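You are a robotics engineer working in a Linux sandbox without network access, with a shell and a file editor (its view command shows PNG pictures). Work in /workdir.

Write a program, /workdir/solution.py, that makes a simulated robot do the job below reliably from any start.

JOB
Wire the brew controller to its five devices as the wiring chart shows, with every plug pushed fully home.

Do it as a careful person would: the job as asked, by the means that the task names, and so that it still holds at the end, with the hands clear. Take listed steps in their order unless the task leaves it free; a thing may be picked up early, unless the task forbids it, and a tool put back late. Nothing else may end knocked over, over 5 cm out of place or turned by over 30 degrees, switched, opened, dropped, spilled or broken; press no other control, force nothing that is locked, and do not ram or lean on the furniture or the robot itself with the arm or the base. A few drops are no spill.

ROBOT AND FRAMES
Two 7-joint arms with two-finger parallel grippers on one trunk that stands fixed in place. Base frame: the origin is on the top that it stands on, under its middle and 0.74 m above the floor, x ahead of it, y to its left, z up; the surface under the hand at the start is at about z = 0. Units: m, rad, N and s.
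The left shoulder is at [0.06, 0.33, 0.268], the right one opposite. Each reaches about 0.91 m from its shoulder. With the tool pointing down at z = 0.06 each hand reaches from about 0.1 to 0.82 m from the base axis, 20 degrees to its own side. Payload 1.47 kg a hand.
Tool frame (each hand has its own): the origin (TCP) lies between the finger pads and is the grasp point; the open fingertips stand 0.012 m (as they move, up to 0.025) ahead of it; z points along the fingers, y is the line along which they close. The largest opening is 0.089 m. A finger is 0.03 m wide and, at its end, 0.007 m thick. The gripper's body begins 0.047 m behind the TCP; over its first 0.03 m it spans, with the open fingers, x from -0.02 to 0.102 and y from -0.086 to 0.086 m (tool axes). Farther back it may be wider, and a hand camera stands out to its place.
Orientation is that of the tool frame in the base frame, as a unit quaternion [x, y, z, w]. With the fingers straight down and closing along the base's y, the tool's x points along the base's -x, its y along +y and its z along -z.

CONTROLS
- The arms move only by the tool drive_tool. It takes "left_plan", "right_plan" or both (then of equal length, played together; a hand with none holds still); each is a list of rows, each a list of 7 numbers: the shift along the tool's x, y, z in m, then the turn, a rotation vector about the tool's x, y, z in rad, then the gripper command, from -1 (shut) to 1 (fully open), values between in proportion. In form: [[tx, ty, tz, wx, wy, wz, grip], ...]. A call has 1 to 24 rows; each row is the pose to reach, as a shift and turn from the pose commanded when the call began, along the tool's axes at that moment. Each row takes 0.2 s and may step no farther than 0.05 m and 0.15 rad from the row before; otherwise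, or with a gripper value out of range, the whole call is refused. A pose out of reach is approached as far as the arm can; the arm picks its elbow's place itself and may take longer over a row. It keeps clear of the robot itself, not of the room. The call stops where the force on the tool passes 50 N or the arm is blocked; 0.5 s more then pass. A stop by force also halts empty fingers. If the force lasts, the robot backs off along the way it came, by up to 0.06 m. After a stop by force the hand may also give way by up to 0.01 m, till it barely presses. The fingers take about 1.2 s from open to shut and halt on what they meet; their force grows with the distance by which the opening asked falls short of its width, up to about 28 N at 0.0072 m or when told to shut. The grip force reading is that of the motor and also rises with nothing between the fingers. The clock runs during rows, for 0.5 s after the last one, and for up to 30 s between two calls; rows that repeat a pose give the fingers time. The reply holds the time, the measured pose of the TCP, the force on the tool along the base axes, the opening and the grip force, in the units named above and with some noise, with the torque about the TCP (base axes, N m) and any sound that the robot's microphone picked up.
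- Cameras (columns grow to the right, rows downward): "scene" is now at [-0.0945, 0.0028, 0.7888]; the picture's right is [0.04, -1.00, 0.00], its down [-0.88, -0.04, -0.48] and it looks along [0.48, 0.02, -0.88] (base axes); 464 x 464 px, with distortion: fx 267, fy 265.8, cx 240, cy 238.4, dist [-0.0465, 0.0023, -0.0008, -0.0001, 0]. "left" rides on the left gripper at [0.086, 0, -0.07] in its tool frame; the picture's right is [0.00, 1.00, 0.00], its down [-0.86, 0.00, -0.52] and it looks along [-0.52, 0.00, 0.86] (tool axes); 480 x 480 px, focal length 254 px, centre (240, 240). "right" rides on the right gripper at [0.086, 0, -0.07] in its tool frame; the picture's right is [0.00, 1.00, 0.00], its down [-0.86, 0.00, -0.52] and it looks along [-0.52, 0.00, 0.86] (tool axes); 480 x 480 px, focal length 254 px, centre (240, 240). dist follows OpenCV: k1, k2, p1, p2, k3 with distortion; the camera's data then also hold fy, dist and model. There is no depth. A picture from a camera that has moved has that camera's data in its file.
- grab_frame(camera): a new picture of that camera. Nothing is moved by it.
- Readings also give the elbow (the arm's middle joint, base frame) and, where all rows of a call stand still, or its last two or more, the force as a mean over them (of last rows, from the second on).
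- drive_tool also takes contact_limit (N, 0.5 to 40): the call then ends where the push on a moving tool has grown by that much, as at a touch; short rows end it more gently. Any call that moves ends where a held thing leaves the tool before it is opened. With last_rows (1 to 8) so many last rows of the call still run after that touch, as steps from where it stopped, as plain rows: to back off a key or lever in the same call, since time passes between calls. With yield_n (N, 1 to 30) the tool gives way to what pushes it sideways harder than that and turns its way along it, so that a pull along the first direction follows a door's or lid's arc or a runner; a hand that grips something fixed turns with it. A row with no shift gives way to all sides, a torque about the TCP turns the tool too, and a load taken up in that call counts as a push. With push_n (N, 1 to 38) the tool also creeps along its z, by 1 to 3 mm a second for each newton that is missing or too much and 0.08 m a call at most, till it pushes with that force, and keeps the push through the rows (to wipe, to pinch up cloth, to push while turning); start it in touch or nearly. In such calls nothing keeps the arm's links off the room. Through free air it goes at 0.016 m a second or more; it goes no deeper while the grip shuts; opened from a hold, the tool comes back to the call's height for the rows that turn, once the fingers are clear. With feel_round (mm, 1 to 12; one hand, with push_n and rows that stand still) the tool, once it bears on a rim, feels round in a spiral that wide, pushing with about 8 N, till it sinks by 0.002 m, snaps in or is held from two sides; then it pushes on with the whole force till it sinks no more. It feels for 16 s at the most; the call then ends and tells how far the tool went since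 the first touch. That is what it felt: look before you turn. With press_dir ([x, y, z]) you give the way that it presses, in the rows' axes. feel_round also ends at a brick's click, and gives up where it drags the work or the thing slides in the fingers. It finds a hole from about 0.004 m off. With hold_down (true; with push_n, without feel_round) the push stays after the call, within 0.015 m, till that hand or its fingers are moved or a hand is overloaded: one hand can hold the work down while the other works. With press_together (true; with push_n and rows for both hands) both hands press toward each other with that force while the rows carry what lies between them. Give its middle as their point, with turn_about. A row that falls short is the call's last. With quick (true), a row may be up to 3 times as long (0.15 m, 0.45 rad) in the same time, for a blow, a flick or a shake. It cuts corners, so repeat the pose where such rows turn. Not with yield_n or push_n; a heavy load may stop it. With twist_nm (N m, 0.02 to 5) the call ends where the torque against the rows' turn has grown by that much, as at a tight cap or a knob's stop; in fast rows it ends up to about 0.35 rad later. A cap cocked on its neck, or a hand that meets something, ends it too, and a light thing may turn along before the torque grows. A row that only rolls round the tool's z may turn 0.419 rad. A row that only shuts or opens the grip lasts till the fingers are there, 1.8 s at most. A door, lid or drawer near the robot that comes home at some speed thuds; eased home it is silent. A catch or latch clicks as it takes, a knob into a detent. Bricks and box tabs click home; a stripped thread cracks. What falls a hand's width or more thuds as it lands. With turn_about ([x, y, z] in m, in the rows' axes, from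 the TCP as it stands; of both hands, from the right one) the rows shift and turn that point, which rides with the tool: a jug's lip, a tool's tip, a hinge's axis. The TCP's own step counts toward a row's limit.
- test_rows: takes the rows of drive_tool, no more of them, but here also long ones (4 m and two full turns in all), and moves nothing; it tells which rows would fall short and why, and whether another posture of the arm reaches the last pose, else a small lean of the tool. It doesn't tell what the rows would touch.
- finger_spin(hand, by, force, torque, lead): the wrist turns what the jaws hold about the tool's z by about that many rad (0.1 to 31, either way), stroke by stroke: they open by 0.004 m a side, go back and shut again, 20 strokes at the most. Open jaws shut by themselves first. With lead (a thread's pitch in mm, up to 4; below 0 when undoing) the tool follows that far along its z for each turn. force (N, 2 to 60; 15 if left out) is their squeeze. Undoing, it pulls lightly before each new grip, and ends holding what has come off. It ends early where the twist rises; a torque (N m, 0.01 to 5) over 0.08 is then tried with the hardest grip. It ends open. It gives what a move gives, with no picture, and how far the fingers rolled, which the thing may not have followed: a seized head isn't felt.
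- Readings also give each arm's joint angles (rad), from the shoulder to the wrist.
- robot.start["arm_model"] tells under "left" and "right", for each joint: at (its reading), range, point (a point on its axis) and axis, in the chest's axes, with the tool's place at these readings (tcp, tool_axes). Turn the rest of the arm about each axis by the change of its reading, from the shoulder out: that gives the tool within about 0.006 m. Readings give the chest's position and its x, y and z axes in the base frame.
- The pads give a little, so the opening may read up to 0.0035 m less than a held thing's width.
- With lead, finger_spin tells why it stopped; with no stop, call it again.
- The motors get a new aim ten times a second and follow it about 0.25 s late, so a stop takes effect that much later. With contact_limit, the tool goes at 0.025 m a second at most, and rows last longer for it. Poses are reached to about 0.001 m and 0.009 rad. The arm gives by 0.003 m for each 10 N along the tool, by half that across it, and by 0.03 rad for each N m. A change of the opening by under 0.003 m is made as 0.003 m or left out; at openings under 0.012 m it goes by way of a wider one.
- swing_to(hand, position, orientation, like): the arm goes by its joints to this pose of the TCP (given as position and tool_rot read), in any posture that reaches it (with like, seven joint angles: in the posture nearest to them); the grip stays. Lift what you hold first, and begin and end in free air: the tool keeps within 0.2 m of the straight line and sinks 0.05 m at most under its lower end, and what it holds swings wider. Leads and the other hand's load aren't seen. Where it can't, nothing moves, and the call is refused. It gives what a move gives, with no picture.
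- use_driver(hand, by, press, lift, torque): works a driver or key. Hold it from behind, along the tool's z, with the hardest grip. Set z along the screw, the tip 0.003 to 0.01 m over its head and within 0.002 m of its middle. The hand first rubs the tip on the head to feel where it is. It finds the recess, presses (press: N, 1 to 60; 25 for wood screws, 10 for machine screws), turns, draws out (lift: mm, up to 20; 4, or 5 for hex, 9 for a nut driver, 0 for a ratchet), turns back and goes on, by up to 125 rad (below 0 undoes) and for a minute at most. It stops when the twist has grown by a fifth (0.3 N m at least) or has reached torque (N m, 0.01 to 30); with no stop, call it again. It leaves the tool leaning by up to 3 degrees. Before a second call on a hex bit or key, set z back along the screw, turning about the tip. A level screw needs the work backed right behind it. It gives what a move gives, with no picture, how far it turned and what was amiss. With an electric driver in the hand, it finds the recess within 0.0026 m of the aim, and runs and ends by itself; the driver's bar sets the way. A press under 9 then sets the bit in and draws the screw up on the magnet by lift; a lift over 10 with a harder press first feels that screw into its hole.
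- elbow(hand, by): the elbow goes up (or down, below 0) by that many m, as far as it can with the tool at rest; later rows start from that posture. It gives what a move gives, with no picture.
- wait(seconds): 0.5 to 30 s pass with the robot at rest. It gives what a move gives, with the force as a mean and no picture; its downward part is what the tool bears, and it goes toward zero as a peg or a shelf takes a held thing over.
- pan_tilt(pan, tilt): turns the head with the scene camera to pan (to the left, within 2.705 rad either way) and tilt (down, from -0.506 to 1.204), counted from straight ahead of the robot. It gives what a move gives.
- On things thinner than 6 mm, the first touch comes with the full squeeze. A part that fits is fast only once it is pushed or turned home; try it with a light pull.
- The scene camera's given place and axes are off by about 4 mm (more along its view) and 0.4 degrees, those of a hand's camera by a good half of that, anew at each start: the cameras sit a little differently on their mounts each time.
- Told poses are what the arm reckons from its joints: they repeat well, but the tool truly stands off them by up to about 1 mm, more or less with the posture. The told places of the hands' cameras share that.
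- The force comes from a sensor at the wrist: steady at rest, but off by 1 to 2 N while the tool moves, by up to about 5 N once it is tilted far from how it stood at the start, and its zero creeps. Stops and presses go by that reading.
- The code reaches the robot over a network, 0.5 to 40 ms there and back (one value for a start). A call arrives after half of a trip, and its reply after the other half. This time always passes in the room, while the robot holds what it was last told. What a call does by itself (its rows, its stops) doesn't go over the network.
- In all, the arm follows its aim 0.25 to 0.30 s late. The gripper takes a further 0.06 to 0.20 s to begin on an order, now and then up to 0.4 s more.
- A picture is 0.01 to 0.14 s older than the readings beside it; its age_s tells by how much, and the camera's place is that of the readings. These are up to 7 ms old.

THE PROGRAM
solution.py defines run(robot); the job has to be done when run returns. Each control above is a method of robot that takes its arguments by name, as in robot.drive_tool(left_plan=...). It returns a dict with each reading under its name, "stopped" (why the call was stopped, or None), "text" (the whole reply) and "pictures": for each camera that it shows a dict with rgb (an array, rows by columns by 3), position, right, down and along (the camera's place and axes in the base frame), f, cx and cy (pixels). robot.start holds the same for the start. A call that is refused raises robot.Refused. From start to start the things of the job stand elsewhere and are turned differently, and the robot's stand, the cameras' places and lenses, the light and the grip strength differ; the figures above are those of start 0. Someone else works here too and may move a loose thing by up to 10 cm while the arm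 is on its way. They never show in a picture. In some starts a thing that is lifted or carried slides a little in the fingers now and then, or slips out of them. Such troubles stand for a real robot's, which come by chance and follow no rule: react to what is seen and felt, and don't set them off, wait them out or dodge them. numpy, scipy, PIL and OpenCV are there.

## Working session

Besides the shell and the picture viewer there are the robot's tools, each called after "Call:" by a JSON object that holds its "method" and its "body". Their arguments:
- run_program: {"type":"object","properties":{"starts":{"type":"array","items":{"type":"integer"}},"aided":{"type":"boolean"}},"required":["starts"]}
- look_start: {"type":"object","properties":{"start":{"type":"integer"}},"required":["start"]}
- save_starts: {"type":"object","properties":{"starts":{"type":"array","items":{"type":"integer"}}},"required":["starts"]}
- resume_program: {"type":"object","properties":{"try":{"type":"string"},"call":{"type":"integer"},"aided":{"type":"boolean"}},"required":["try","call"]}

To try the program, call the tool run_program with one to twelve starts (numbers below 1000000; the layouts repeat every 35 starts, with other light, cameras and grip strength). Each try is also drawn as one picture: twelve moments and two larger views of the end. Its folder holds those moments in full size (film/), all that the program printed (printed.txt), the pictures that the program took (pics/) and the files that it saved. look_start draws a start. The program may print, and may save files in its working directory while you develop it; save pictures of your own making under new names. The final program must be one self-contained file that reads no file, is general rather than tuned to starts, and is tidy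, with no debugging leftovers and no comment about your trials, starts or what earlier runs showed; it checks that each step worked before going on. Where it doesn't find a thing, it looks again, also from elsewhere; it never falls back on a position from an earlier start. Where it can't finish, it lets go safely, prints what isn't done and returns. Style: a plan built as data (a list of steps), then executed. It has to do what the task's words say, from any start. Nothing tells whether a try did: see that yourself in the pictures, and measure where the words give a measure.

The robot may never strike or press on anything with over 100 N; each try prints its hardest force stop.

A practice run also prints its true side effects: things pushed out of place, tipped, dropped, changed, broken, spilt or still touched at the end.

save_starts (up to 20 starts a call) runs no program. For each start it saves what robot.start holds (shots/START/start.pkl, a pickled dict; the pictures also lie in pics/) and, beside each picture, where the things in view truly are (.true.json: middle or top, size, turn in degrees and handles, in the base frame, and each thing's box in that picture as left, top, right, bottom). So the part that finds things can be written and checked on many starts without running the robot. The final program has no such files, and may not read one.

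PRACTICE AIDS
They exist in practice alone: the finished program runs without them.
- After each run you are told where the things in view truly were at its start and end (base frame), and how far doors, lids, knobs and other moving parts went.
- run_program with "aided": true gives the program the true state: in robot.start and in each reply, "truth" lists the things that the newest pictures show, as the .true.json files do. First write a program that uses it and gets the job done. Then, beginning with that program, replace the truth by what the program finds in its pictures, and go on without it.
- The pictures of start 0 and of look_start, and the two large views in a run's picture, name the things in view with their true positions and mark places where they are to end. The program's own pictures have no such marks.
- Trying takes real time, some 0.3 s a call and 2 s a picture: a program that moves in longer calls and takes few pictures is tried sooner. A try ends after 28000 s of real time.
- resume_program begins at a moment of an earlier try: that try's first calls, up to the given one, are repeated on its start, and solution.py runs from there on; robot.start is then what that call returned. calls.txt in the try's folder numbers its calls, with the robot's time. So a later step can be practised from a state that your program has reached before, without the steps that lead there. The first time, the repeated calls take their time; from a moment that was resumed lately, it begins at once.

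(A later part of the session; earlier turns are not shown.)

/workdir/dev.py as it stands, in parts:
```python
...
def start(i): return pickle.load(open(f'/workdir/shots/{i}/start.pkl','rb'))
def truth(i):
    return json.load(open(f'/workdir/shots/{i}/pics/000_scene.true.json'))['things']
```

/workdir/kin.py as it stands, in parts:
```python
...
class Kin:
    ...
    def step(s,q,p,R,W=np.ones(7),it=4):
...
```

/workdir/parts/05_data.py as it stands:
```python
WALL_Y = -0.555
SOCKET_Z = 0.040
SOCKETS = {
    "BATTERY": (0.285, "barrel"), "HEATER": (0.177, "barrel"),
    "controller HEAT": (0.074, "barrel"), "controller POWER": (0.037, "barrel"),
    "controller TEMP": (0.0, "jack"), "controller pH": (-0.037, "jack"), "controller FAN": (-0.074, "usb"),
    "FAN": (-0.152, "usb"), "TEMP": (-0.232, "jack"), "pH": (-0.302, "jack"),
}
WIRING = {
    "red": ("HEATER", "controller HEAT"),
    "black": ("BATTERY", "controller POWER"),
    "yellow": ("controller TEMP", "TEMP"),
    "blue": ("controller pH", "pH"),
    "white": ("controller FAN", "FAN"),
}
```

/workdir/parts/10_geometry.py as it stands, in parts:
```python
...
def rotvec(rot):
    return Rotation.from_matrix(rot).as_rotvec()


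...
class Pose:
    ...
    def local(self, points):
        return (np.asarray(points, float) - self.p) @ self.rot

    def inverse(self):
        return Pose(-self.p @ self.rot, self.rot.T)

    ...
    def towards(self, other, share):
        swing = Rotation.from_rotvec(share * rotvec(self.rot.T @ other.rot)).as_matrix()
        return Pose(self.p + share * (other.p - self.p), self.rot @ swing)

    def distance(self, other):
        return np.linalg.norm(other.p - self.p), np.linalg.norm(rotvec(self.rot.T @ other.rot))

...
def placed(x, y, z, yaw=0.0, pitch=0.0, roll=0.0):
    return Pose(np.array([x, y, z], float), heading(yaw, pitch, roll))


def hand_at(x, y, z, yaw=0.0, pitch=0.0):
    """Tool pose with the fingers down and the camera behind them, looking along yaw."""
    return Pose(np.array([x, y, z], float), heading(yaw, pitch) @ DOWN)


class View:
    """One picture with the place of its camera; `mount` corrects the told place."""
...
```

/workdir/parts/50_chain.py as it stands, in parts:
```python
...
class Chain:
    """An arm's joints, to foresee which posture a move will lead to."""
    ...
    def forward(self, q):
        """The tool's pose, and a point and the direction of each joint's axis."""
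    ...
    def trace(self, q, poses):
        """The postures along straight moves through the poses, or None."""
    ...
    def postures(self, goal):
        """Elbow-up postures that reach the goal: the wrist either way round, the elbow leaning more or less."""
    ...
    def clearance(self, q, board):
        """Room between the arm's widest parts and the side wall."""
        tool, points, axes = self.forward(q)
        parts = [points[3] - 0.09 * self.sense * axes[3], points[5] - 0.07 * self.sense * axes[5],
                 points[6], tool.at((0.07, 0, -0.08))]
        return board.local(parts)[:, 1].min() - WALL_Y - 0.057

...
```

```bash
cd /workdir && cat parts/50_chain.py dev.py mont.py geo.py base.py t8.py solution.py
```

```text
# ---------------------------------------------------------------- postures

class Chain:
    """An arm's joints, to foresee which posture a move will lead to."""

    def __init__(self, start, side):
        model, chest = start["arm_model"][side], np.array(start["chest position"])
        self.zero = np.array(model["at"])
        self.points = np.array(model["point"]) + chest
        self.axes = np.array([unit(np.array(a)) for a in model["axis"]])
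        self.tool = Pose(model["tcp"] + chest, Rotation.from_matrix(np.array(model["tool_axes"]).T).as_matrix())
        self.low, self.high = (np.array(model["range"]) + (0.03, -0.03)).T
        self.sense = self.axes[0, 2]

    def forward(self, q):
        """The tool's pose, and a point and the direction of each joint's axis."""
        rot, shift, points, axes = np.eye(3), np.zeros(3), [], []
        for point, axis, angle in zip(self.points, self.axes, q - self.zero):
            points.append(rot @ point + shift)
            axes.append(rot @ axis)
            rot = rot @ turn(axis, angle)
            shift = points[-1] - rot @ point
        return Pose(shift, rot) @ self.tool, np.array(points), np.array(axes)

    def linearise(self, q, goal):
        tool, points, axes = self.forward(q)
        error = np.r_[goal.p - tool.p, rotvec(goal.rot @ tool.rot.T)]
        return np.vstack([np.cross(axes, tool.p - points).T, axes.T]), error

    def solve(self, q, goal, limited=True):
        """The posture nearest to q that reaches the goal, or None."""
        for _ in range(40):
            jac, error = self.linearise(q, goal)
            if np.abs(error).max() < 3e-4:
                return q
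            free = np.ones(7)
            for _ in range(2):
                step = free * (jac.T @ np.linalg.solve((jac * free) @ jac.T + 1e-5 * np.eye(6), error))
                stuck = ((q <= self.low) & (step < 0)) | ((q >= self.high) & (step > 0))
                if not (limited and stuck.any()):
                    break
                free[stuck] = 0
            q = q + step * min(1.0, 0.3 / (np.abs(step).max() + 1e-9))
            if limited:
                q = np.clip(q, self.low, self.high)
        return None

    def trace(self, q, poses):
        """The postures along straight moves through the poses, or None."""
        trail, here = [q], self.forward(q)[0]
        for goal in poses:
            far, angle = here.distance(goal)
            for share in np.linspace(0, 1, 2 + int(max(far / 0.04, angle / 0.15)))[1:]:
                q = self.solve(q, here.towards(goal, share))
                if q is None or np.abs(q - trail[-1]).max() > 0.7:
                    return None
                trail.append(q)
            here = goal
        return trail

    def postures(self, goal):
        """Elbow-up postures that reach the goal: the wrist either way round, the elbow leaning more or less."""
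        way = goal.p - self.points[0]
        towards = self.sense * np.arctan2(way[1], way[0])
        found = []
        for seed in ([towards, 0.1, 0, 2.3, 0, 0.7, np.pi], [towards, 0.5, 0, 1.7, np.pi, -0.9, 0]):
            middle = self.solve(np.array(seed), goal, limited=False)
            if middle is not None:
                found += [middle] + self.leanings(middle, goal, 1) + self.leanings(middle, goal, -1)
        found = [np.r_[wrap(q[:3]), q[3], wrap(q[4:])] for q in found]
        return [q for q in found if np.all((q > self.low) & (q < self.high))]

    def leanings(self, q, goal, sign):
        """Postures met while the elbow swings to one side and the tool stays."""
        found, way = [], sign * np.eye(7)[0]
        first = last = self.forward(q)[1][3]
        for _ in range(30):
            null = np.linalg.svd(self.linearise(q, goal)[0])[2][-1]
            way = null * np.sign(null @ way)
            q = self.solve(q + 0.15 * way, goal, limited=False)
            if q is None:
                break
            elbow = self.forward(q)[1][3]
            if np.linalg.norm(elbow - first) > 0.18:
                break
            if np.linalg.norm(elbow - last) > 0.02:
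                found.append(q)
                last = elbow
        return found

    def clearance(self, q, board):
        """Room between the arm's widest parts and the side wall."""
        tool, points, axes = self.forward(q)
        parts = [points[3] - 0.09 * self.sense * axes[3], points[5] - 0.07 * self.sense * axes[5],
                 points[6], tool.at((0.07, 0, -0.08))]
        return board.local(parts)[:, 1].min() - WALL_Y - 0.057

    def strain(self, trail, board):
        """What speaks against a run of postures; infinite where it can't be done."""
        if trail is None:
            return np.inf
        q = np.array(trail)
        room = min(self.clearance(posture, board) for posture in q)
        if room < 0.015 or q[:, 3].min() < 0.75 or np.abs(q[:, 5]).min() < 0.15:
            return np.inf
        lean = max(0.0, 0.5 - self.forward(q[-1])[1][3, 2])
        return (30 * max(0.0, 0.06 - room) + 1.5 * max(0.0, 1.4 - q[:, 3].min()) + 3 * lean
                + 4 * max(0.0, np.abs(q[:, [4, 6]]).max() - 2.85) + 0.3 * (q[0, 5] < 0)
                + 0.05 * np.abs(q[:, 2]).max() + 0.1 * np.abs(np.diff(q[:, :3], axis=0)).sum())


import glob,pickle,json,time,sys
exec(''.join(open(f).read() for f in sorted(glob.glob('/workdir/parts/*.py'))))
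from mont import mont
def start(i): return pickle.load(open(f'/workdir/shots/{i}/start.pkl','rb'))
def truth(i):
    return json.load(open(f'/workdir/shots/{i}/pics/000_scene.true.json'))['things']
import sys,cv2,numpy as np
def mont(files,out,cols=3,scale=1.0,crop=None,labels=None):
    ims=[]
    for i,f in enumerate(files):
        im=cv2.imread(f) if isinstance(f,str) else f
        if crop: im=im[crop[1]:crop[3],crop[0]:crop[2]]
        im=cv2.resize(im,None,fx=scale,fy=scale,interpolation=cv2.INTER_CUBIC)
        if labels: cv2.putText(im,str(labels[i]),(4,16),cv2.FONT_HERSHEY_SIMPLEX,0.55,(0,255,255),2)
        ims.append(im)
    h=max(i.shape[0] for i in ims); w=max(i.shape[1] for i in ims)
    rows=(len(ims)+cols-1)//cols
    M=np.zeros((rows*h,cols*w,3),np.uint8)
    for k,i in enumerate(ims):
        M[(k//cols)*h:(k//cols)*h+i.shape[0],(k%cols)*w:(k%cols)*w+i.shape[1]]=i
    cv2.imwrite(out,M)
import numpy as np, cv2, json, pickle
def loadpic(path):
    d=json.load(open(path.replace('.png','.json')))
    d={k:(np.array(v) if isinstance(v,list) else v) for k,v in d.items()}
    d['rgb']=cv2.imread(path)[:,:,::-1].copy()
    return d
def project(p,P):
    d=np.asarray(P,float)-p['position']
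    z=d@p['along']; x=d@p['right']/z; y=d@p['down']/z
    if 'dist' in p:
        k1,k2,p1,p2,k3=p['dist']; r2=x*x+y*y; k=1+k1*r2+k2*r2*r2+k3*r2**3
        x,y=x*k+2*p1*x*y+p2*(r2+2*x*x), y*k+p1*(r2+2*y*y)+2*p2*x*y
    return np.stack([p['cx']+p['f']*x,p['cy']+p.get('fy',p['f'])*y],-1)
def ray(p,uv):
    x=(uv[0]-p['cx'])/p['f']; y=(uv[1]-p['cy'])/p.get('fy',p['f'])
    if 'dist' in p:
        x,y=cv2.undistortPoints(np.array([[[x,y]]]),np.eye(3),np.array(p['dist']))[0,0]
    return p['along']+x*p['right']+y*p['down']
def onz(p,uv,z):
    r=ray(p,uv); return p['position']+r*(z-p['position'][2])/r[2]
def warp(p,o,a,b,na,nb):
    J,I=np.meshgrid(np.arange(na),np.arange(nb))
    P=np.array(o)+J[...,None]*np.array(a)+I[...,None]*np.array(b)
    uv=project(p,P).astype(np.float32)
    return cv2.remap(p['rgb'],uv[...,0],uv[...,1],cv2.INTER_CUBIC)
def ortho(p,z=0,x=(0.1,0.8),y=(-0.8,0.5),res=0.002):
    return warp(p,[x[1],y[1],z],[0,-res,0],[-res,0,0],int((y[1]-y[0])/res),int((x[1]-x[0])/res))
import numpy as np, cv2, pickle, time
from scipy.spatial.transform import Rotation as Rot

DOWN = np.array([[-1.,0,0],[0,1,0],[0,0,-1]])
def tool_axes(yaw=0., pitch=0., roll=0.):
    return Rot.from_euler('z',yaw).as_matrix() @ Rot.from_euler('y',-pitch).as_matrix() @ Rot.from_euler('x',roll).as_matrix() @ DOWN

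class Arm:
    def __init__(s, robot, name):
        s.robot=robot; s.name=name; s.grip=1.; s.take(robot.start); s.p=s.mp.copy(); s.R=s.mR.copy()
    def take(s,r):
        s.r=r
        s.mp=np.array(r[s.name+'_position']); s.mR=Rot.from_quat(r[s.name+'_tool_rot']).as_matrix()
    def rows(s,p,R,grip,step=0.04,turn=0.12):
        d=s.R.T@(np.array(p)-s.p); w=Rot.from_matrix(s.R.T@R).as_rotvec()
        n=max(1,int(np.ceil(max(np.linalg.norm(d)/step,np.linalg.norm(w)/turn))))
        return [list(d*k/n)+list(w*k/n)+[grip] for k in range(1,n+1)]
    def move(s,p,R=None,grip=None,step=0.04,hold=0,**kw):
        R=s.R if R is None else R
        if grip is not None: s.grip=grip
        rows=s.rows(p,R,s.grip,step)
        rows=rows+[rows[-1]]*hold
        assert len(rows)<=24,len(rows)
        r=s.robot.drive_tool(**{s.name+'_plan':[[float(v) for v in x] for x in rows]},**kw)
        s.take(r)
        if r['stopped']: s.p=s.mp.copy(); s.R=s.mR.copy()
        else: s.p=np.array(p,float); s.R=R
        return r
from dev import *
import os
if not os.path.exists('boards.pkl'):
    pickle.dump([find_board([View(p) for p in start(i)['pictures'].values()])[0].p for i in range(20)],open('boards.pkl','wb'))
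B=pickle.load(open('boards.pkl','rb'))
for i in range(20):
    s=start(i); board=placed(*B[i]); C={a:Chain(s,a) for a in ('left','right')}
    o='%2d y=%.2f '%(i,B[i][1]); t0=time.time()
    for col,socks in WIRING.items():
        pl=sorted([t for t in truth(i) if t['name']==col+' plug'],key=lambda t:-t['centre'][1])
        for t,so in zip(pl,socks):
            x,y,_=t['centre']; yaw=np.radians(t['yaw']+90); sy=SOCKETS[so][0]+B[i][1]
            path=[hand_at(x,y,0.15,yaw),hand_at(x,y,0.027,yaw),hand_at(x,y,0.09,yaw),hand_at(B[i][0]-0.05,sy,0.09),hand_at(B[i][0]-0.015,sy,0.06)]
            r={}
            for a,c in C.items():
                r[a[0].upper()]=np.inf
                for q in c.postures(path[0]):
                    k=a[0].upper()+('f' if q[5]<0 else ''); r[k]=min(r.get(k,np.inf),c.strain(c.trace(q,path),board))
            a=min(r,key=r.get)
            o+=' %s:%s%.1f'%(col[:3],a,r[a]) if r[a]<99 else ' %s:**(%d)'%(col[:3],t['yaw']+90)
    print(o,'%.0fs'%(time.time()-t0))
import numpy as np, cv2, pickle, time
from scipy.spatial.transform import Rotation as Rot

DOWN = np.array([[-1.,0,0],[0,1,0],[0,0,-1]])
def tool_axes(yaw=0., pitch=0., roll=0.):
    return Rot.from_euler('z',yaw).as_matrix() @ Rot.from_euler('y',-pitch).as_matrix() @ Rot.from_euler('x',roll).as_matrix() @ DOWN

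class Arm:
    def __init__(s, robot, name):
        s.robot=robot; s.name=name; s.grip=1.; s.take(robot.start); s.p=s.mp.copy(); s.R=s.mR.copy()
    def take(s,r):
        s.r=r
        s.mp=np.array(r[s.name+'_position']); s.mR=Rot.from_quat(r[s.name+'_tool_rot']).as_matrix()
    def rows(s,p,R,grip,step=0.04,turn=0.12):
        d=s.R.T@(np.array(p)-s.p); w=Rot.from_matrix(s.R.T@R).as_rotvec()
        n=max(1,int(np.ceil(max(np.linalg.norm(d)/step,np.linalg.norm(w)/turn))))
        return [list(d*k/n)+list(w*k/n)+[grip] for k in range(1,n+1)]
    def move(s,p,R=None,grip=None,step=0.04,hold=0,**kw):
        R=s.R if R is None else R
        if grip is not None: s.grip=grip
        rows=s.rows(p,R,s.grip,step)
        rows=rows+[rows[-1]]*hold
        assert len(rows)<=24,len(rows)
        r=s.robot.drive_tool(**{s.name+'_plan':[[float(v) for v in x] for x in rows]},**kw)
        s.take(r)
        if r['stopped']: s.p=s.mp.copy(); s.R=s.mR.copy()
        else: s.p=np.array(p,float); s.R=R
        return r

def run(robot):
    for pan,tilt in ((-1.2,0.45),(-1.0,1.1),(-0.5,0.3),(1.0,0.6),(-1.9,1.0)):
        robot.pan_tilt(pan=pan,tilt=tilt); robot.grab_frame(camera='scene')
```

View /workdir/start0/pics/000_scene.png

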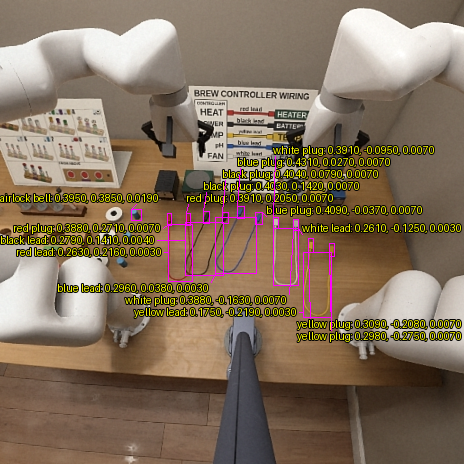

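```bash
cd /workdir && ls runs/004_start12 runs/004_start12/pics && cat runs/004_start12/calls.txt | head -60 && python -c "
from dev import *
print(truth(0)[:6])
s=start(0); print({k:v for k,v in s.items() if k not in('pictures',)})
"
```

```text
runs/004_start12:
calls.txt
film
film.png
pics
printed.txt
solution.py

runs/004_start12/pics:
000_left.json
000_left.png
000_right.json
000_right.png
000_scene.json
000_scene.png
027_left.json
027_left.png
029_left.json
029_left.png
032_left.json
032_left.png
034_left.json
034_left.png
036_left.json
036_left.png
039_left.json
039_left.png
1 3.1 s drive_tool
2 5.1 s drive_tool
3 6.4 s drive_tool
4 8.2 s drive_tool
5 9.5 s drive_tool
6 11.4 s drive_tool
7 12.7 s drive_tool
8 14.6 s drive_tool
9 16.0 s drive_tool
10 17.9 s drive_tool
11 18.8 s drive_tool
12 20.6 s swing_to
13 21.8 s drive_tool
14 22.9 s drive_tool
15 24.0 s drive_tool
16 25.1 s drive_tool
17 26.2 s drive_tool
18 28.5 s drive_tool
19 31.0 s drive_tool
20 32.3 s drive_tool
21 34.6 s drive_tool
22 34.6 s grab_frame
23 35.7 s drive_tool
24 35.7 s grab_frame
25 37.5 s drive_tool
26 37.5 s grab_frame
27 39.4 s drive_tool
28 39.4 s grab_frame
29 41.5 s drive_tool
30 41.5 s grab_frame
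31 43.5 s drive_tool
32 43.5 s grab_frame
[{'name': 'red lead', 'centre': [0.263, 0.216, 0.003], 'corners': [[0.18, 0.23, 0.003], [0.187, 0.179, 0.006], [0.37, 0.201, 0.007], [0.367, 0.267, 0.007]], 'top_z': 0.007, 'box': [168, 224, 192, 281]}, {'name': 'red plug', 'centre': [0.388, 0.271, 0.007], 'size': [0.013, 0.013, 0.046], 'yaw': -79.0, 'tilt': 90, 'foot_top_z': [0.0, 0.013], 'box': [167, 213, 171, 225]}, {'name': 'red plug', 'centre': [0.391, 0.205, 0.007], 'size': [0.013, 0.013, 0.046], 'yaw': -80.0, 'tilt': 90, 'foot_top_z': [0.0, 0.013], 'box': [186, 213, 190, 225]}, {'name': 'black lead', 'centre': [0.279, 0.141, 0.004], 'corners': [[0.197, 0.131, 0.002], [0.383, 0.084, 0.007], [0.382, 0.148, 0.007], [0.201, 0.184, 0.003]], 'top_z': 0.007, 'box': [185, 222, 223, 275]}, {'name': 'black plug', 'centre': [0.403, 0.142, 0.007], 'size': [0.013, 0.013, 0.046], 'yaw': -105.0, 'tilt': 90, 'foot_top_z': [0.0, 0.013], 'box': [203, 211, 209, 223]}, {'name': 'black plug', 'centre': [0.404, 0.079, 0.007], 'size': [0.013, 0.013, 0.046], 'yaw': -105.0, 'tilt': 90, 'foot_top_z': [0.0, 0.013], 'box': [222, 212, 228, 223]}]
{'stopped': None, 'text': 'clock: 0.0\nleft_position: [0.4275, 0.1764, 0.2849]\nleft_tool_rot: [0.0, 1.0, 0.0, 0.0]\nleft_ft_force: [0.0, 0.0, 0.0]\nleft_torque: [0.0, 0.0, 0.0]\nleft_finger_gap: 0.0889\nleft_gripper_force: 0.1\nleft_joint angles: [1.346, -0.412, -0.808, 2.143, -0.304, 1.304, -2.478]\nleft_elbow: [0.078, 0.4199, 0.5512]\nright_position: [0.3592, -0.1564, 0.3328]\nright_tool_rot: [-0.001, 1.0, -0.001, 0.0]\nright_ft_force: [0.0, 0.0, 0.0]\nright_torque: [0.0, 0.0, 0.0]\nright_finger_gap: 0.0889\nright_gripper_force: 0.1\nright_joint angles: [1.044, -0.497, -0.396, 2.168, -0.188, 1.442, -2.426]\nright_elbow: [0.0289, -0.424, 0.549]\nchest position: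 [-0.0001, 0.0, 0.268]\nchest axes: [[1.0, 0.0004, 0.0], [-0.0004, 1.0, 0.0], [0.0, 0.0, 1.0]]\nhead pan, tilt: [0.044, 1.072]', 'clock': 0.0, 'left_position': [0.4275, 0.1764, 0.2849], 'left_tool_rot': [0.0, 1.0, 0.0, 0.0], 'left_ft_force': [0.0, 0.0, 0.0], 'left_torque': [0.0, 0.0, 0.0], 'left_finger_gap': 0.0889, 'left_gripper_force': 0.1, 'left_joint angles': [1.346, -0.412, -0.808, 2.143, -0.304, 1.304, -2.478], 'left_elbow': [0.078, 0.4199, 0.5512], 'right_position': [0.3592, -0.1564, 0.3328], 'right_tool_rot': [-0.001, 1.0, -0.001, 0.0], 'right_ft_force': [0.0, 0.0, 0.0], 'right_torque': [0.0, 0.0, 0.0], 'right_finger_gap': 0.0889, 'right_gripper_force': 0.1, 'right_joint angles': [1.044, -0.497, -0.396, 2.168, -0.188, 1.442, -2.426], 'right_elbow': [0.0289, -0.424, 0.549], 'chest position': [-0.0001, 0.0, 0.268], 'chest axes': [[1.0, 0.0004, 0.0], [-0.0004, 1.0, 0.0], [0.0, 0.0, 1.0]], 'head pan, tilt': [0.044, 1.072], 'arm_model': {'left': {'at': [1.3453, -0.4119, -0.80756, 2.14379, -0.30386, 1.30376, -2.47784], 'range': [[-3.05433, 3.05433], [-2.02458, 2.05949], [-3.05433, 3.05433], [-0.05236, 3.15905], [-3.05433, 3.05433], [-1.65806, 3.10669], [-3.05433, 3.05433]], 'point': [[0.06, 0.33, 0.0], [0.06, 0.33, 0.0], [0.0338, 0.4443, 0.2685], [0.0782, 0.4204, 0.2831], [0.368, 0.223, 0.2638], [0.368, 0.223, 0.2638], [0.4278, 0.1762, 0.1668]], 'axis': [[0.0, 0.0, -1.0], [0.9747, 0.2236, 0.0], [0.0895, -0.3902, -0.9164], [0.5256, 0.8, -0.2893], [-0.7594, 0.5945, 0.2644], [0.6163, 0.7875, -0.0007], [0.0008, 0.0003, 1.0]], 'slides': [False, False, False, False, False, False, False], 'tcp': [0.4277, 0.1761, 0.017], 'tool_axes': [[-1.0, 0.0002, 0.0008], [0.0002, 1.0, -0.0003], [-0.0008, -0.0003, -1.0]]}, 'right': {'at': [1.04353, -0.49794, -0.39654, 2.1677, -0.1878, 1.44147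, -2.42671], 'range': [[-3.05433, 3.05433], [-2.02458, 2.05949], [-3.05433, 3.05433], [-0.05236, 3.15905], [-3.05433, 3.05433], [-1.65806, 3.10669], [-3.05433, 3.05433]], 'point': [[0.06, -0.33, 0.0], [0.06, -0.33, 0.0], [-0.0104, -0.4509, 0.2575], [0.0285, -0.4244, 0.2806], [0.3017, -0.206, 0.3117], [0.3017, -0.206, 0.3117], [0.3591, -0.1562, 0.2147]], 'axis': [[0.0, 0.0, 1.0], [-0.8642, 0.5031, 0.0], [-0.2403, -0.4127, 0.8786], [-0.6264, 0.7573, 0.1845], [0.7484, 0.6505, -0.1295], [-0.6561, 0.7546, -0.0007], [0.0, -0.0009, -1.0]], 'slides': [False, False, False, False, False, False, False], 'tcp': [0.3591, -0.1563, 0.0649], 'tool_axes': [[-1.0, -0.0008, 0.0], [-0.0008, 1.0, -0.0009], [0.0, -0.0009, -1.0]]}}}
```

```bash
cd /workdir && mkdir -p devparts && cat > parts/55_arm.py <<'EOF'
# ---------------------------------------------------------------- moving an arm

class Setback(Exception):
    """A step went wrong and has to be tried anew."""


class Arm:
    def __init__(self, robot, side):
        self.robot, self.side = robot, side
        self.chain = Chain(robot.start, side)
        self.mount = np.zeros(6)
        self.opening = WIDEST
        self.heard = []
        self.take(robot.start)

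    def take(self, reply):
        """Keeps the readings of a reply and tells why the call was stopped, if it was."""
        def reading(name):
            return np.array(reply[f"{self.side}_{name}"], float)

        self.pose = Pose(reading("position"), Rotation.from_quat(reading("tool_rot")).as_matrix())
        self.force, self.torque = reading("ft_force"), reading("torque")
        self.gap, self.joints = float(reading("finger_gap")), reading("joint angles")
        self.heard += [line for line in reply["text"].splitlines() if "heard" in line]
        return reply["stopped"]

    def look(self):
        reply = self.robot.grab_frame(camera=self.side)
        return View(reply["pictures"][self.side], self.pose, self.mount)

    def drive(self, poses, **options):
        grip = float(np.clip(2 * self.opening / WIDEST - 1, -1, 1))
        steps = [self.pose.inverse() @ pose for pose in poses]
        rows = [[*step.p.tolist(), *rotvec(step.rot).tolist(), grip] for step in steps]
        return self.take(self.robot.drive_tool(**{f"{self.side}_plan": rows}, **options))

    def glide(self, goal, speed=0.15, **options):
        """A straight move that starts and ends gently."""
        far, angle = self.pose.distance(goal)
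        count = 1 + int(max(far / (0.2 * speed), angle / 0.09))
        if count > 22:
            return self.glide(self.pose.towards(goal, 0.5), speed, **options) or self.glide(goal, speed, **options)
        shares = np.arange(1, count + 1) / count
        return self.drive([self.pose.towards(goal, s * s * (3 - 2 * s)) for s in shares], **options)

    def move(self, goal, speed=0.15, within=0.003):
        """Goes through free air and corrects what is left over."""
        for _ in range(4):
            if self.glide(goal, speed):
                raise Setback("the hand met something on its way")
            far, angle = self.pose.distance(goal)
            if far < within and angle < 10 * within:
                return
        if far > within + 0.003 or angle > 0.04:
            raise Setback("the hand falls short of its goal")

    def fingers(self, opening):
        self.opening = opening
        self.drive([self.pose] * 2)

    def swing(self, q):
        """Goes by the joints to a posture."""
        goal = self.chain.forward(q)[0]
        try:
            reply = self.robot.swing_to(hand=self.side, position=goal.p.tolist(), like=q.tolist(),
                                        orientation=Rotation.from_matrix(goal.rot).as_quat().tolist())
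        except self.robot.Refused as refusal:
            raise Setback(str(refusal)) from None
        if self.take(reply):
            raise Setback("the arm met something in a swing")


EOF
cat >> parts/05_data.py <<'EOF'
EOF
sed -i 's/^WALL_Y = -0.555/WIDEST = 0.089\nWALL_Y = -0.555/' parts/05_data.py
cat > devparts/recorder.py <<'EOF'
import pickle, time, traceback
class Recorder:
    """dev only"""
    def __init__(s, robot):
        s._r=robot; s.start=robot.start; s.Refused=robot.Refused; s.log=[]; s.n=0; s.truth=robot.start.get('truth'); s.tag=''
        s.last=robot.start
    def __getattr__(s,name):
        f=getattr(s._r,name)
        def call(**kw):
            try: r=f(**kw)
            except s._r.Refused as e:
                s.log.append((s.n,name,kw,{'refused':str(e)},s.tag)); raise
            s.n+=1; s.last=r
            if r.get('truth'): s.truth=r['truth']
            s.log.append((s.n,name,kw,r,s.tag))
            return r
        return call
    def save(s):
        import cv2, numpy as np
        out=[]
        for n,name,kw,r,tag in [(0,'start',{},s.start,'')]+s.log:
            r=dict(r)
            if r.get('pictures'):
                r['pictures']={c:dict(p,rgb=cv2.imencode('.png',np.asarray(p['rgb'],np.uint8))[1]) for c,p in r['pictures'].items()}
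            out.append((n,name,kw,r,tag))
        pickle.dump(out,open('log.pkl','wb'))
def recorded(fn):
    def run(robot):
        R=Recorder(robot)
        try: fn(R)
        except Exception: traceback.print_exc(); print(traceback.format_exc())
        finally: R.save()
    return run
EOF
cat > build.sh <<'EOF'
#!/bin/bash
# build.sh [experiment.py]  : dev build with recorder;  build.sh final : clean build
cd /workdir
if [ "$1" = final ]; then cat parts/*.py > solution.py
else cat parts/*.py devparts/recorder.py $@ > solution.py; echo -e "\nrun = recorded(run)" >> solution.py; fi
python -m py_compile solution.py && wc -l solution.py
EOF
chmod +x build.sh
cat >> dev.py <<'EOF'
def loadlog(path):
    if isinstance(path,int): path=glob.glob('/workdir/runs/%03d_*'%path)[0]
    L=pickle.load(open(path+'/log.pkl','rb'))
    for n,name,kw,r,tag in L:
        for c,p in (r.get('pictures') or {}).items(): p['rgb']=cv2.imdecode(p['rgb'],1)
    return L
def bgr(rgb): return np.ascontiguousarray(np.clip(rgb,0,255).astype(np.uint8)[:,:,::-1])
np.set_printoptions(precision=4,suppress=True,linewidth=160)
EOF
cat > t10.py <<'EOF'
from dev import *
B=pickle.load(open('boards.pkl','rb'))
print([tuple(np.round(b[:2],2)) for b in B])
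i=int(np.argmax([b[1] for b in B])); s=start(i); board=placed(*B[i]); c=Chain(s,'right')
for goal in (hand_at(0.3,-0.2,0.3),hand_at(0.3,-0.2,0.42),hand_at(0.32,-0.25,0.25,0,0.3)):
    print('goal',goal.p)
    P=c.postures(goal)
    for q in P: print(np.round(q,2),np.round(c.forward(q)[1][3],3),round(c.clearance(q,board),3))
    a=min([q for q in P if q[5]>0],key=lambda q:abs(q[2])); 
    for b in [q for q in P if q[5]<0][:1]:
        for t in np.linspace(0,1,9):
            T=c.forward(a+t*(b-a))[0]; print('  ',np.round(T.p,3),np.round(T.rot[:,2],2),round(c.clearance(a+t*(b-a),board),3))
EOF
python t10.py
```

```text
[(np.float64(0.47), np.float64(-0.0)), (np.float64(0.51), np.float64(0.05)), (np.float64(0.52), np.float64(-0.05)), (np.float64(0.47), np.float64(0.05)), (np.float64(0.41), np.float64(-0.05)), (np.float64(0.52), np.float64(0.06)), (np.float64(0.47), np.float64(0.0)), (np.float64(0.52), np.float64(0.0)), (np.float64(0.51), np.float64(0.05)), (np.float64(0.52), np.float64(-0.1)), (np.float64(0.52), np.float64(0.05)), (np.float64(0.47), np.float64(-0.05)), (np.float64(0.47), np.float64(0.0)), (np.float64(0.47), np.float64(0.0)), (np.float64(0.52), np.float64(0.05)), (np.float64(0.52), np.float64(0.0)), (np.float64(0.46), np.float64(0.0)), (np.float64(0.47), np.float64(-0.05)), (np.float64(0.52), np.float64(-0.05)), (np.float64(0.47), np.float64(0.0))]
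goal [ 0.3 -0.2  0.3]
[ 0.46 -0.72  0.03  2.44  0.02  1.42 -2.67] [-0.078 -0.397  0.523] -0.034
[ 0.56 -0.72 -0.05  2.44 -0.03  1.42 -2.61] [-0.069 -0.414  0.523] -0.049
[ 0.67 -0.73 -0.12  2.44 -0.08  1.42 -2.55] [-0.058 -0.431  0.522] -0.064
[ 0.77 -0.74 -0.2   2.44 -0.13  1.43 -2.5 ] [-0.046 -0.448  0.52 ] -0.077
[ 0.88 -0.75 -0.27  2.44 -0.18  1.44 -2.44] [-0.034 -0.465  0.516] -0.09
[ 0.98 -0.77 -0.34  2.44 -0.24  1.45 -2.38] [-0.02  -0.481  0.512] -0.103
[ 1.08 -0.8  -0.4   2.43 -0.29  1.47 -2.32] [-0.005 -0.496  0.507] -0.114
[ 1.19 -0.83 -0.47  2.43 -0.34  1.5  -2.26] [ 0.012 -0.511  0.499] -0.123
[ 1.28 -0.87 -0.52  2.42 -0.39  1.53 -2.19] [ 0.03  -0.525  0.491] -0.132
[ 0.35 -0.72  0.1   2.44  0.07  1.42 -2.72] [-0.087 -0.378  0.522] -0.017
[ 0.25 -0.73  0.18  2.44  0.12  1.43 -2.78] [-0.095 -0.36   0.52 ] 0.0
[ 0.14 -0.75  0.25  2.44  0.17  1.44 -2.84] [-0.102 -0.34   0.517] 0.019
[ 0.04 -0.77  0.32  2.44  0.22  1.45 -2.9 ] [-0.108 -0.32   0.513] 0.038
[-0.06 -0.79  0.39  2.43  0.27  1.47 -2.96] [-0.113 -0.299  0.508] 0.059
[-0.17 -0.83  0.45  2.43  0.33  1.49 -3.02] [-0.117 -0.277  0.501] 0.081
[ 1.36 -0.26 -0.7   2.03  2.97 -1.31  0.72] [ 0.086 -0.372  0.562] 0.002
[ 1.58 -0.32 -0.84  2.04  2.9  -1.33  0.82] [ 0.1   -0.389  0.557] -0.009
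[ 1.78 -0.41 -0.95  2.05  2.8  -1.36  0.96] [ 0.121 -0.409  0.548] -0.02
[ 1.96 -0.54 -1.    2.07  2.69 -1.41  1.11] [ 0.149 -0.43   0.534] -0.029
[ 2.04 -0.61 -1.01  2.08  2.63 -1.44  1.2 ] [ 0.165 -0.439  0.524] -0.031
[ 2.11 -0.68 -1.01  2.09  2.57 -1.48  1.28] [ 0.182 -0.447  0.513] -0.031
[-0.33 -0.25  0.67  2.03 -2.98 -1.31  0.29] [ 0.04  -0.289  0.562] 0.07
[-0.55 -0.31  0.82  2.04 -2.91 -1.32  0.19] [ 0.034 -0.269  0.558] 0.089
[-0.75 -0.39  0.93  2.05 -2.82 -1.35  0.07] [ 0.028 -0.242  0.551] 0.116
[-0.93 -0.51  0.99  2.06 -2.71 -1.4  -0.09] [ 0.025 -0.208  0.537] 0.153
[-1.01 -0.58  1.01  2.07 -2.65 -1.43 -0.17] [ 0.025 -0.19   0.528] 0.174
[-1.09 -0.65  1.01  2.08 -2.6  -1.46 -0.25] [ 0.027 -0.171  0.517] 0.196
   [ 0.3 -0.2  0.3] [ 0. -0. -1.] -0.034
   [ 0.346 -0.091  0.36 ] [ 0.11  0.49 -0.87] -0.043
   [ 0.407 -0.044  0.444] [ 0.28  0.78 -0.57] -0.048
   [ 0.479 -0.061  0.502] [ 0.52  0.81 -0.29] -0.048
   [ 0.537 -0.118  0.501] [ 0.75  0.63 -0.2 ] -0.044
   [ 0.554 -0.179  0.445] [ 0.87  0.37 -0.33] -0.037
   [ 0.511 -0.218  0.365] [ 0.77  0.14 -0.62] -0.027
   [ 0.417 -0.222  0.306] [ 0.46  0.02 -0.89] -0.014
   [ 0.3 -0.2  0.3] [ 0.  0. -1.] 0.002
goal [ 0.3  -0.2   0.42]
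[ 0.44 -0.63  0.03  2.04  0.02  1.73 -2.67] [-0.058 -0.383  0.536] -0.021
[ 0.67 -0.63 -0.1   2.04 -0.06  1.73 -2.56] [-0.039 -0.415  0.535] -0.047
[ 0.9  -0.65 -0.23  2.03 -0.14  1.75 -2.45] [-0.016 -0.445  0.532] -0.07
[ 1.13 -0.7  -0.35  2.03 -0.23  1.77 -2.34] [ 0.012 -0.473  0.524] -0.088
[ 1.24 -0.72 -0.41  2.02 -0.27  1.79 -2.28] [ 0.028 -0.486  0.519] -0.096
[ 1.35 -0.76 -0.46  2.02 -0.32  1.81 -2.21] [ 0.046 -0.498  0.513] -0.101
[ 1.46 -0.8  -0.5   2.01 -0.36  1.84 -2.15] [ 0.066 -0.509  0.506] -0.105
[ 0.21 -0.64  0.17  2.04  0.1   1.74 -2.78] [-0.072 -0.349  0.534] 0.01
[-0.02 -0.67  0.3   2.03  0.19  1.76 -2.89] [-0.083 -0.312  0.529] 0.045
[-0.13 -0.7   0.35  2.03  0.23  1.77 -2.95] [-0.086 -0.292  0.524] 0.064
[-0.25 -0.72  0.41  2.02  0.27  1.79 -3.01] [-0.088 -0.271  0.519] 0.085
goal [ 0.32 -0.25  0.25]
[ 0.29 -1.02  0.07  2.81 -0.04  1.06 -2.79] [-0.153 -0.39   0.467] -0.032
[ 0.37 -1.01  0.01  2.81 -0.12  1.06 -2.72] [-0.146 -0.41   0.468] -0.051
[ 0.46 -1.01 -0.06  2.81 -0.2   1.08 -2.65] [-0.137 -0.431  0.467] -0.07
[ 0.54 -1.02 -0.13  2.81 -0.27  1.09 -2.59] [-0.127 -0.451  0.466] -0.087
[ 0.63 -1.03 -0.2   2.8  -0.35  1.11 -2.52] [-0.116 -0.471  0.463] -0.104
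[ 0.72 -1.05 -0.26  2.8  -0.42  1.14 -2.45] [-0.103 -0.49   0.459] -0.12
[ 0.81 -1.07 -0.32  2.79 -0.49  1.18 -2.39] [-0.089 -0.509  0.453] -0.135
[ 0.89 -1.09 -0.38  2.78 -0.56  1.22 -2.33] [-0.073 -0.528  0.446] -0.149
[ 0.21 -1.02  0.14  2.81  0.04  1.06 -2.86] [-0.16  -0.369  0.465] -0.012
[ 0.12 -1.04  0.21  2.81  0.12  1.06 -2.93] [-0.166 -0.347  0.461] 0.009
[ 0.04 -1.05  0.27  2.81  0.2   1.08 -2.99] [-0.17  -0.326  0.457] 0.031
[-0.29 -1.17  0.51  2.79  0.5   1.18  3.02] [-0.174 -0.234  0.425] 0.128
[ 0.4  -0.42  0.03  2.36  3.   -0.93  0.49] [-0.006 -0.357  0.557] 0.005
[ 0.61 -0.42 -0.12  2.36  2.91 -0.95  0.62] [ 0.004 -0.377  0.557] -0.013
[ 0.83 -0.44 -0.26  2.37  2.81 -0.97  0.74] [ 0.016 -0.398  0.555] -0.029
[ 1.04 -0.48 -0.39  2.38  2.71 -1.    0.86] [ 0.031 -0.419  0.551] -0.044
[ 1.24 -0.53 -0.51  2.4   2.61 -1.05  0.99] [ 0.049 -0.441  0.544] -0.06
[ 1.44 -0.6  -0.62  2.42  2.5  -1.11  1.13] [ 0.073 -0.464  0.534] -0.073
[ 1.62 -0.7  -0.71  2.44  2.4  -1.19  1.27] [ 0.103 -0.486  0.518] -0.084
[-0.23 -0.48  0.42  2.36 -2.97 -0.94  0.1 ] [-0.026 -0.288  0.55 ] 0.068
[-0.42 -0.53  0.53  2.37 -2.85 -0.96 -0.05] [-0.03  -0.261  0.543] 0.096
[-0.61 -0.6   0.62  2.38 -2.73 -0.99 -0.2 ] [-0.03  -0.23   0.533] 0.128
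[-0.78 -0.69  0.69  2.4  -2.6  -1.05 -0.37] [-0.027 -0.196  0.519] 0.166
   [ 0.32 -0.25  0.25] [ 0.3   0.   -0.96] -0.051
   [ 0.357 -0.174  0.301] [ 0.39  0.36 -0.85] -0.046
   [ 0.403 -0.144  0.366] [ 0.53  0.57 -0.63] -0.04
   [ 0.452 -0.161  0.417] [ 0.7   0.58 -0.42] -0.034
   [ 0.488 -0.212  0.43 ] [ 0.85  0.43 -0.3 ] -0.027
   [ 0.495 -0.267  0.402] [ 0.92  0.2  -0.35] -0.02
   [ 0.466 -0.302  0.344] [ 0.85 -0.   -0.53] -0.012
   [ 0.403 -0.296  0.283] [ 0.63 -0.08 -0.77] -0.004
   [ 0.32 -0.25  0.25] [ 0.3   0.   -0.96] 0.005
```

```bash
cd /workdir && cat > t11.py <<'EOF'
from dev import *
B=pickle.load(open('boards.pkl','rb'))
for i in range(20):
    s=start(i); board=placed(*B[i]); c=Chain(s,'right'); q=np.array(s['right_joint angles'])
    print(i,np.round(B[i][:2],2),np.round(q,2),np.round(s['right_position'],2),np.round(s['right_elbow'],3),round(c.clearance(q,board),3),np.round(s['left_position'],2),s['left_tool_rot'])
EOF
python t11.py
```

```text
0 [ 0.47 -0.  ] [ 1.04 -0.5  -0.4   2.17 -0.19  1.44 -2.43] [ 0.36 -0.16  0.33] [ 0.029 -0.424  0.549] 0.007 [0.43 0.18 0.28] [0.0, 1.0, 0.0, 0.0]
1 [0.51 0.05] [ 0.75 -0.23 -0.08  2.1  -0.02  1.27 -2.46] [ 0.38 -0.08  0.29] [ 0.051 -0.344  0.565] 0.033 [0.33 0.2  0.35] [0.0, 1.0, 0.0, 0.0]
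2 [ 0.52 -0.05] [ 1.17 -0.65 -0.66  2.15 -0.38  1.53 -2.51] [ 0.39 -0.25  0.34] [ 0.034 -0.474  0.527] 0.007 [0.38 0.1  0.3 ] [0.0, 1.0, 0.0, 0.0]
3 [0.47 0.05] [ 0.62 -0.37 -0.04  2.13 -0.01  1.38 -2.55] [ 0.37 -0.13  0.32] [ 0.015 -0.364  0.56 ] 0.007 [0.46 0.36 0.27] [-0.002, 1.0, -0.001, 0.0]
4 [ 0.41 -0.05] [ 0.82 -0.63 -0.45  2.2  -0.26  1.53 -2.68] [ 0.37 -0.28  0.35] [-0.015 -0.445  0.532] 0.026 [0.32 0.04 0.38] [0.0, 1.0, 0.0, -0.001]
5 [0.52 0.06] [ 0.64 -0.22  0.03  1.97  0.    1.38 -2.48] [ 0.39 -0.07  0.33] [ 0.05  -0.336  0.565] 0.036 [0.34 0.19 0.36] [0.0, 1.0, -0.001, -0.001]
6 [0.47 0.  ] [ 1.05 -0.35 -0.58  2.15 -0.2   1.29 -2.58] [ 0.42 -0.18  0.29] [ 0.055 -0.397  0.558] 0.023 [0.36 0.14 0.32] [-0.001, 1.0, -0.001, 0.0]
7 [0.52 0.  ] [ 0.95 -0.34 -0.29  1.93 -0.09  1.54 -2.46] [ 0.37 -0.12  0.38] [ 0.044 -0.379  0.561] 0.046 [0.37 0.14 0.35] [0.0, 1.0, 0.0, 0.0]
8 [0.51 0.05] [ 0.94 -0.23 -0.46  2.13 -0.11  1.22 -2.61] [ 0.44 -0.15  0.27] [ 0.066 -0.36   0.564] 0.008 [0.35 0.17 0.34] [0.0, 1.0, 0.002, -0.001]
9 [ 0.52 -0.1 ] [ 1.08 -0.77 -0.42  2.17 -0.29  1.69 -2.41] [ 0.32 -0.23  0.38] [-0.002 -0.49   0.512] 0.044 [0.39 0.07 0.29] [-0.001, 1.0, 0.0, 0.0]
10 [0.52 0.05] [ 0.66 -0.2   0.02  2.04  0.    1.3  -2.46] [ 0.39 -0.06  0.3 ] [ 0.055 -0.332  0.566] 0.045 [0.38 0.26 0.34] [0.0, 1.0, -0.001, 0.001]
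11 [ 0.47 -0.05] [ 1.36 -0.61 -0.78  2.11 -0.42  1.5  -2.43] [ 0.41 -0.22  0.33] [ 0.068 -0.472  0.53 ] 0.011 [0.39 0.07 0.32] [-0.001, 1.0, 0.0, 0.0]
12 [0.47 0.  ] [ 0.96 -0.41 -0.52  2.15 -0.2   1.35 -2.62] [ 0.42 -0.21  0.31] [ 0.038 -0.407  0.555] 0.012 [0.37 0.13 0.38] [0.0, 1.0, 0.0, 0.0]
13 [0.47 0.  ] [ 1.46 -0.32 -0.88  2.07 -0.25  1.29 -2.47] [ 0.44 -0.15  0.29] [ 0.094 -0.394  0.557] 0.031 [0.37 0.13 0.36] [0.001, 1.0, 0.002, 0.001]
14 [0.52 0.05] [ 0.79 -0.34 -0.16  2.14 -0.05  1.33 -2.49] [ 0.37 -0.11  0.31] [ 0.032 -0.37   0.562] 0.002 [0.34 0.2  0.36] [-0.001, 1.0, 0.0, 0.0]
15 [0.52 0.  ] [ 0.95 -0.5  -0.32  2.05 -0.15  1.57 -2.48] [ 0.35 -0.17  0.38] [ 0.017 -0.418  0.549] 0.008 [0.44 0.15 0.29] [-0.001, 1.0, 0.0, 0.0]
16 [0.46 0.  ] [ 1.07 -0.4  -0.4   2.1  -0.16  1.42 -2.41] [ 0.37 -0.13  0.33] [ 0.044 -0.402  0.556] 0.026 [0.37 0.12 0.32] [0.0, 1.0, 0.0, 0.0]
17 [ 0.47 -0.05] [ 1.12 -0.63 -0.65  2.22 -0.36  1.46 -2.52] [ 0.39 -0.25  0.32] [ 0.029 -0.469  0.53 ] 0.009 [0.37 0.13 0.36] [0.001, 1.0, -0.002, -0.001]
18 [ 0.52 -0.05] [ 1.09 -0.69 -0.44  2.2  -0.27  1.58 -2.4 ] [ 0.33 -0.21  0.36] [ 0.012 -0.472  0.525] 0.011 [0.37 0.13 0.32] [0.0, 1.0, 0.0, 0.001]
19 [0.47 0.  ] [ 0.82 -0.52 -0.24  2.08 -0.12  1.57 -2.53] [ 0.35 -0.18  0.38] [ 0.001 -0.411  0.548] 0.01 [0.43 0.18 0.29] [0.0, 1.0, 0.0, 0.0]
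```

```bash
cd /workdir && python - <<'EOF'
import re
s=open('parts/50_chain.py').read()
old=s[s.index('    def clearance(self'):]
new='''    def clearance(self, q, board):
        """Room between the arm's widest parts and the side wall."""
        tool, points, axes = self.forward(q)
        parts = [points[3] - 0.09 * self.sense * axes[3], points[5] - 0.07 * self.sense * axes[5],
                 points[6], *tool.at([(0.07, 0, -0.08), (0, 0.04, -0.02), (0, -0.04, -0.02)])]
        return board.local(parts)[:, 1].min() - WALL_Y - 0.057

    def swings_clear(self, postures, board):
        """Whether swings through the postures keep off the wall and above all that is on the table."""
        least = min(0.012, self.clearance(postures[0], board) - 0.002)
        for here, there in zip(postures, postures[1:]):
            for q in np.linspace(here, there, 3 + int(np.abs(there - here).max() / 0.15))[1:-1]:
                x, _, z = board.local(self.forward(q)[0].at(HAND_CORNERS)).T
                if self.clearance(q, board) < least or np.any(z < np.interp(x, *SKYLINE)):
                    return False
        return True

    def strain(self, trail, board):
        """What speaks against a run of postures; infinite where it can't be done."""
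        if trail is None:
            return np.inf
        q = np.array(trail)
        room = min(self.clearance(posture, board) for posture in q)
        if room < 0.015 or q[:, 3].min() < 0.75 or (len(q) > 1 and np.abs(q[:, 5]).min() < 0.15):
            return np.inf
        lean = max(0.0, 0.5 - self.forward(q[-1])[1][3, 2])
        across = max(self.sense * self.forward(posture)[0].p[1] for posture in (q[0], q[-1]))
        return (30 * max(0.0, 0.06 - room) + 1.5 * max(0.0, 1.4 - q[:, 3].min()) + 3 * lean
                + 4 * max(0.0, np.abs(q[:, [4, 6]]).max() - 2.85) + 0.3 * (q[0, 5] < 0)
                + 15 * max(0.0, across - 0.1) + 0.3 * across
                + 0.05 * np.abs(q[:, 2]).max() + 0.1 * np.abs(np.diff(q[:, :3], axis=0)).sum())


'''
open('parts/50_chain.py','w').write(s.replace(old,new))
s=open('parts/05_data.py').read()
s=s.replace('WALL_Y = -0.555','''HAND_CORNERS = [(0, 0.05, 0.02), (0, -0.05, 0.02), (0.11, 0, -0.05), (-0.02, 0.086, -0.047), (-0.02, -0.086, -0.047)]
REST = {"left": [-0.35, -0.45, 0.1, 2.0, 0.05, 1.6, -2.6], "right": [-0.15, -0.45, 0.2, 2.0, 0.1, 1.6, -2.6]}
SKYLINE = ([-0.02, 0.02, 0.07, 0.1, 0.24, 0.25], [0.07, 0.17, 0.17, 0.3, 0.3, 2.0])
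WALL_Y = -0.555''')
open('parts/05_data.py','w').write(s)
s=open('parts/55_arm.py').read()
old=s[s.index('    def swing(self, q)'):]
new='''    def swing(self, goal):
        """Goes by the joints to a posture, in parts so short that the way is the foreseen one."""
        for q in np.linspace(self.joints, goal, 2 + int(np.abs(goal - self.joints).max() / 1.3))[1:]:
            pose = self.chain.forward(q)[0]
            try:
                reply = self.robot.swing_to(hand=self.side, position=pose.p.tolist(), like=q.tolist(),
                                            orientation=Rotation.from_matrix(pose.rot).as_quat().tolist())
            except self.robot.Refused as refusal:
                raise Setback(str(refusal)) from None
            if self.take(reply):
                raise Setback("the arm met something in a swing")

    def route(self, goal, board):
        """Postures that lead clear of the room to the given one, or None."""
        def raised(q):
            return np.r_[self.rest[:4], q[4], np.copysign(1.3, q[5]), q[6]]

        for via in ([], [raised(goal)], [raised(self.joints)], [raised(self.joints), raised(goal)]):
            if self.chain.swings_clear([self.joints, *via, goal], board):
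                return [*via, goal]
        return None

    def best_route(self, poses, board):
        """The easiest way to the first pose from which straight moves lead through the others, and its cost."""
        options = [(self.chain.strain(self.chain.trace(q, poses[1:]), board)
                    + 0.03 * np.abs(q - self.joints).sum(), q) for q in self.chain.postures(poses[0])]
        for cost, q in sorted(options, key=lambda option: option[0]):
            route = self.route(q, board) if cost < np.inf else None
            if route:
                return cost, route
        return np.inf, None

    def follow(self, route):
        if route is None:
            raise Setback("there is no clear way for the arm")
        for q in route:
            self.swing(q)

    def retire(self, board):
        if np.abs(self.joints - self.rest).max() > 0.15:
            self.follow(self.route(self.rest, board))


'''
s=s.replace(old,new).replace("        self.mount = np.zeros(6)\n","        self.rest = np.array(REST[side])\n        self.mount = np.zeros(6)\n")
open('parts/55_arm.py','w').write(s)
EOF
cat > t12.py <<'EOF'
from dev import *
B=pickle.load(open('boards.pkl','rb'))
class Fake:
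    def __init__(s,i): s.start=start(i)
for i in range(20):
    board=placed(*B[i]); o='%2d %s '%(i,np.round(B[i][:2],2))
    for side,views in (('left',[(0.23,0.2),(0.04,-0.35),(0.04,0.45)]),('right',[(-0.23,-0.3),(-0.04,0.3),(-0.04,-0.45)])):
        a=Arm(Fake(i),side)
        if i==0: print(side,a.chain.forward(a.rest)[0].p,a.chain.forward(a.rest)[0].yaw,a.chain.forward(a.rest)[1][3],a.chain.clearance(a.rest,placed(0.5,0.05,0)))
        r=a.route(a.rest,board); o+=' %s rest:%s'%(side[0],r and len(r)); a.joints=a.rest
        for y,yaw in views:
            c,r=a.best_route([board@placed(0,y,0,yaw)@hand_at(-0.045,0,0.115,0,0.3)],board)
            o+=' %.1f/%s%s'%(c,r and len(r),r and ('f' if r[-1][5]<-0.3 else '')+('+' if r[-1][6]>2 else ''))
            if r: a.joints=r[-1]
    print(o)
EOF
python t12.py
```

```text
left [0.3881 0.3989 0.3909] 0.8007081811707732 [-0.0138  0.2975  0.5546] 0.7974144464058076
right [ 0.3942 -0.2844  0.3879] -0.5096187773256432 [-0.0188 -0.3076  0.5543] 0.05077373708204213
 0 [ 0.47 -0.  ]  l rest:1 0.0/1 0.0/1 0.1/1 r rest:1 0.0/1 0.0/1 0.1/1
 1 [0.51 0.05]  l rest:1 0.0/1 0.1/1 0.1/1 r rest:1 0.2/1 0.1/1 0.1/1
 2 [ 0.52 -0.05]  l rest:1 0.1/1 0.0/1 0.1/1 r rest:1 0.0/1 0.0/1 0.0/1
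 3 [0.47 0.05]  l rest:1 0.0/1 0.0/1 0.0/1 r rest:1 0.1/1 0.1/1 0.1/1
 4 [ 0.41 -0.05]  l rest:1 0.1/1 0.1/1 0.1/1 r rest:1 0.0/1 0.0/1 0.1/1
 5 [0.52 0.06]  l rest:1 0.0/1 0.1/1 0.1/1 r rest:1 0.2/1 0.1/1 0.1/1
 6 [0.47 0.  ]  l rest:1 0.0/1 0.0/1 0.1/1 r rest:1 0.0/1 0.0/1 0.1/1
 7 [0.52 0.  ]  l rest:1 0.0/1 0.0/1 0.1/1 r rest:1 0.0/1 0.0/1 0.1/1
 8 [0.51 0.05]  l rest:1 0.0/1 0.1/1 0.1/1 r rest:None 0.1/1 0.1/1 0.1/1
 9 [ 0.52 -0.1 ]  l rest:1 0.1/1 0.1/1 0.1/1 r rest:1 -0.0/1 0.1/1 0.1/1
10 [0.52 0.05]  l rest:1 0.0/1 0.1/1 0.1/1 r rest:1 0.2/1 0.1/1 0.1/1
11 [ 0.47 -0.05]  l rest:1 0.1/1 0.1/1 0.1/1 r rest:1 0.0/1 0.0/1 0.0/1
12 [0.47 0.  ]  l rest:1 0.0/1 0.0/1 0.1/1 r rest:1 0.0/1 0.0/1 0.1/1
13 [0.47 0.  ]  l rest:1 0.0/1 0.0/1 0.1/1 r rest:1 0.0/1 0.0/1 0.1/1
14 [0.52 0.05]  l rest:1 0.0/1 0.1/1 0.1/1 r rest:1 0.2/1 0.1/1 0.1/1
15 [0.52 0.  ]  l rest:1 0.0/1 0.0/1 0.1/1 r rest:1 0.0/1 0.0/1 0.1/1
16 [0.46 0.  ]  l rest:1 0.0/1 0.0/1 0.1/1 r rest:1 0.0/1 0.0/1 0.1/1
17 [ 0.47 -0.05]  l rest:1 0.1/1 0.1/1 0.1/1 r rest:1 0.0/1 0.0/1 0.0/1
18 [ 0.52 -0.05]  l rest:1 0.1/1 0.0/1 0.1/1 r rest:1 0.0/1 0.0/1 0.0/1
19 [0.47 0.  ]  l rest:1 0.0/1 0.0/1 0.1/1 r rest:1 0.0/1 0.0/1 0.1/1
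```

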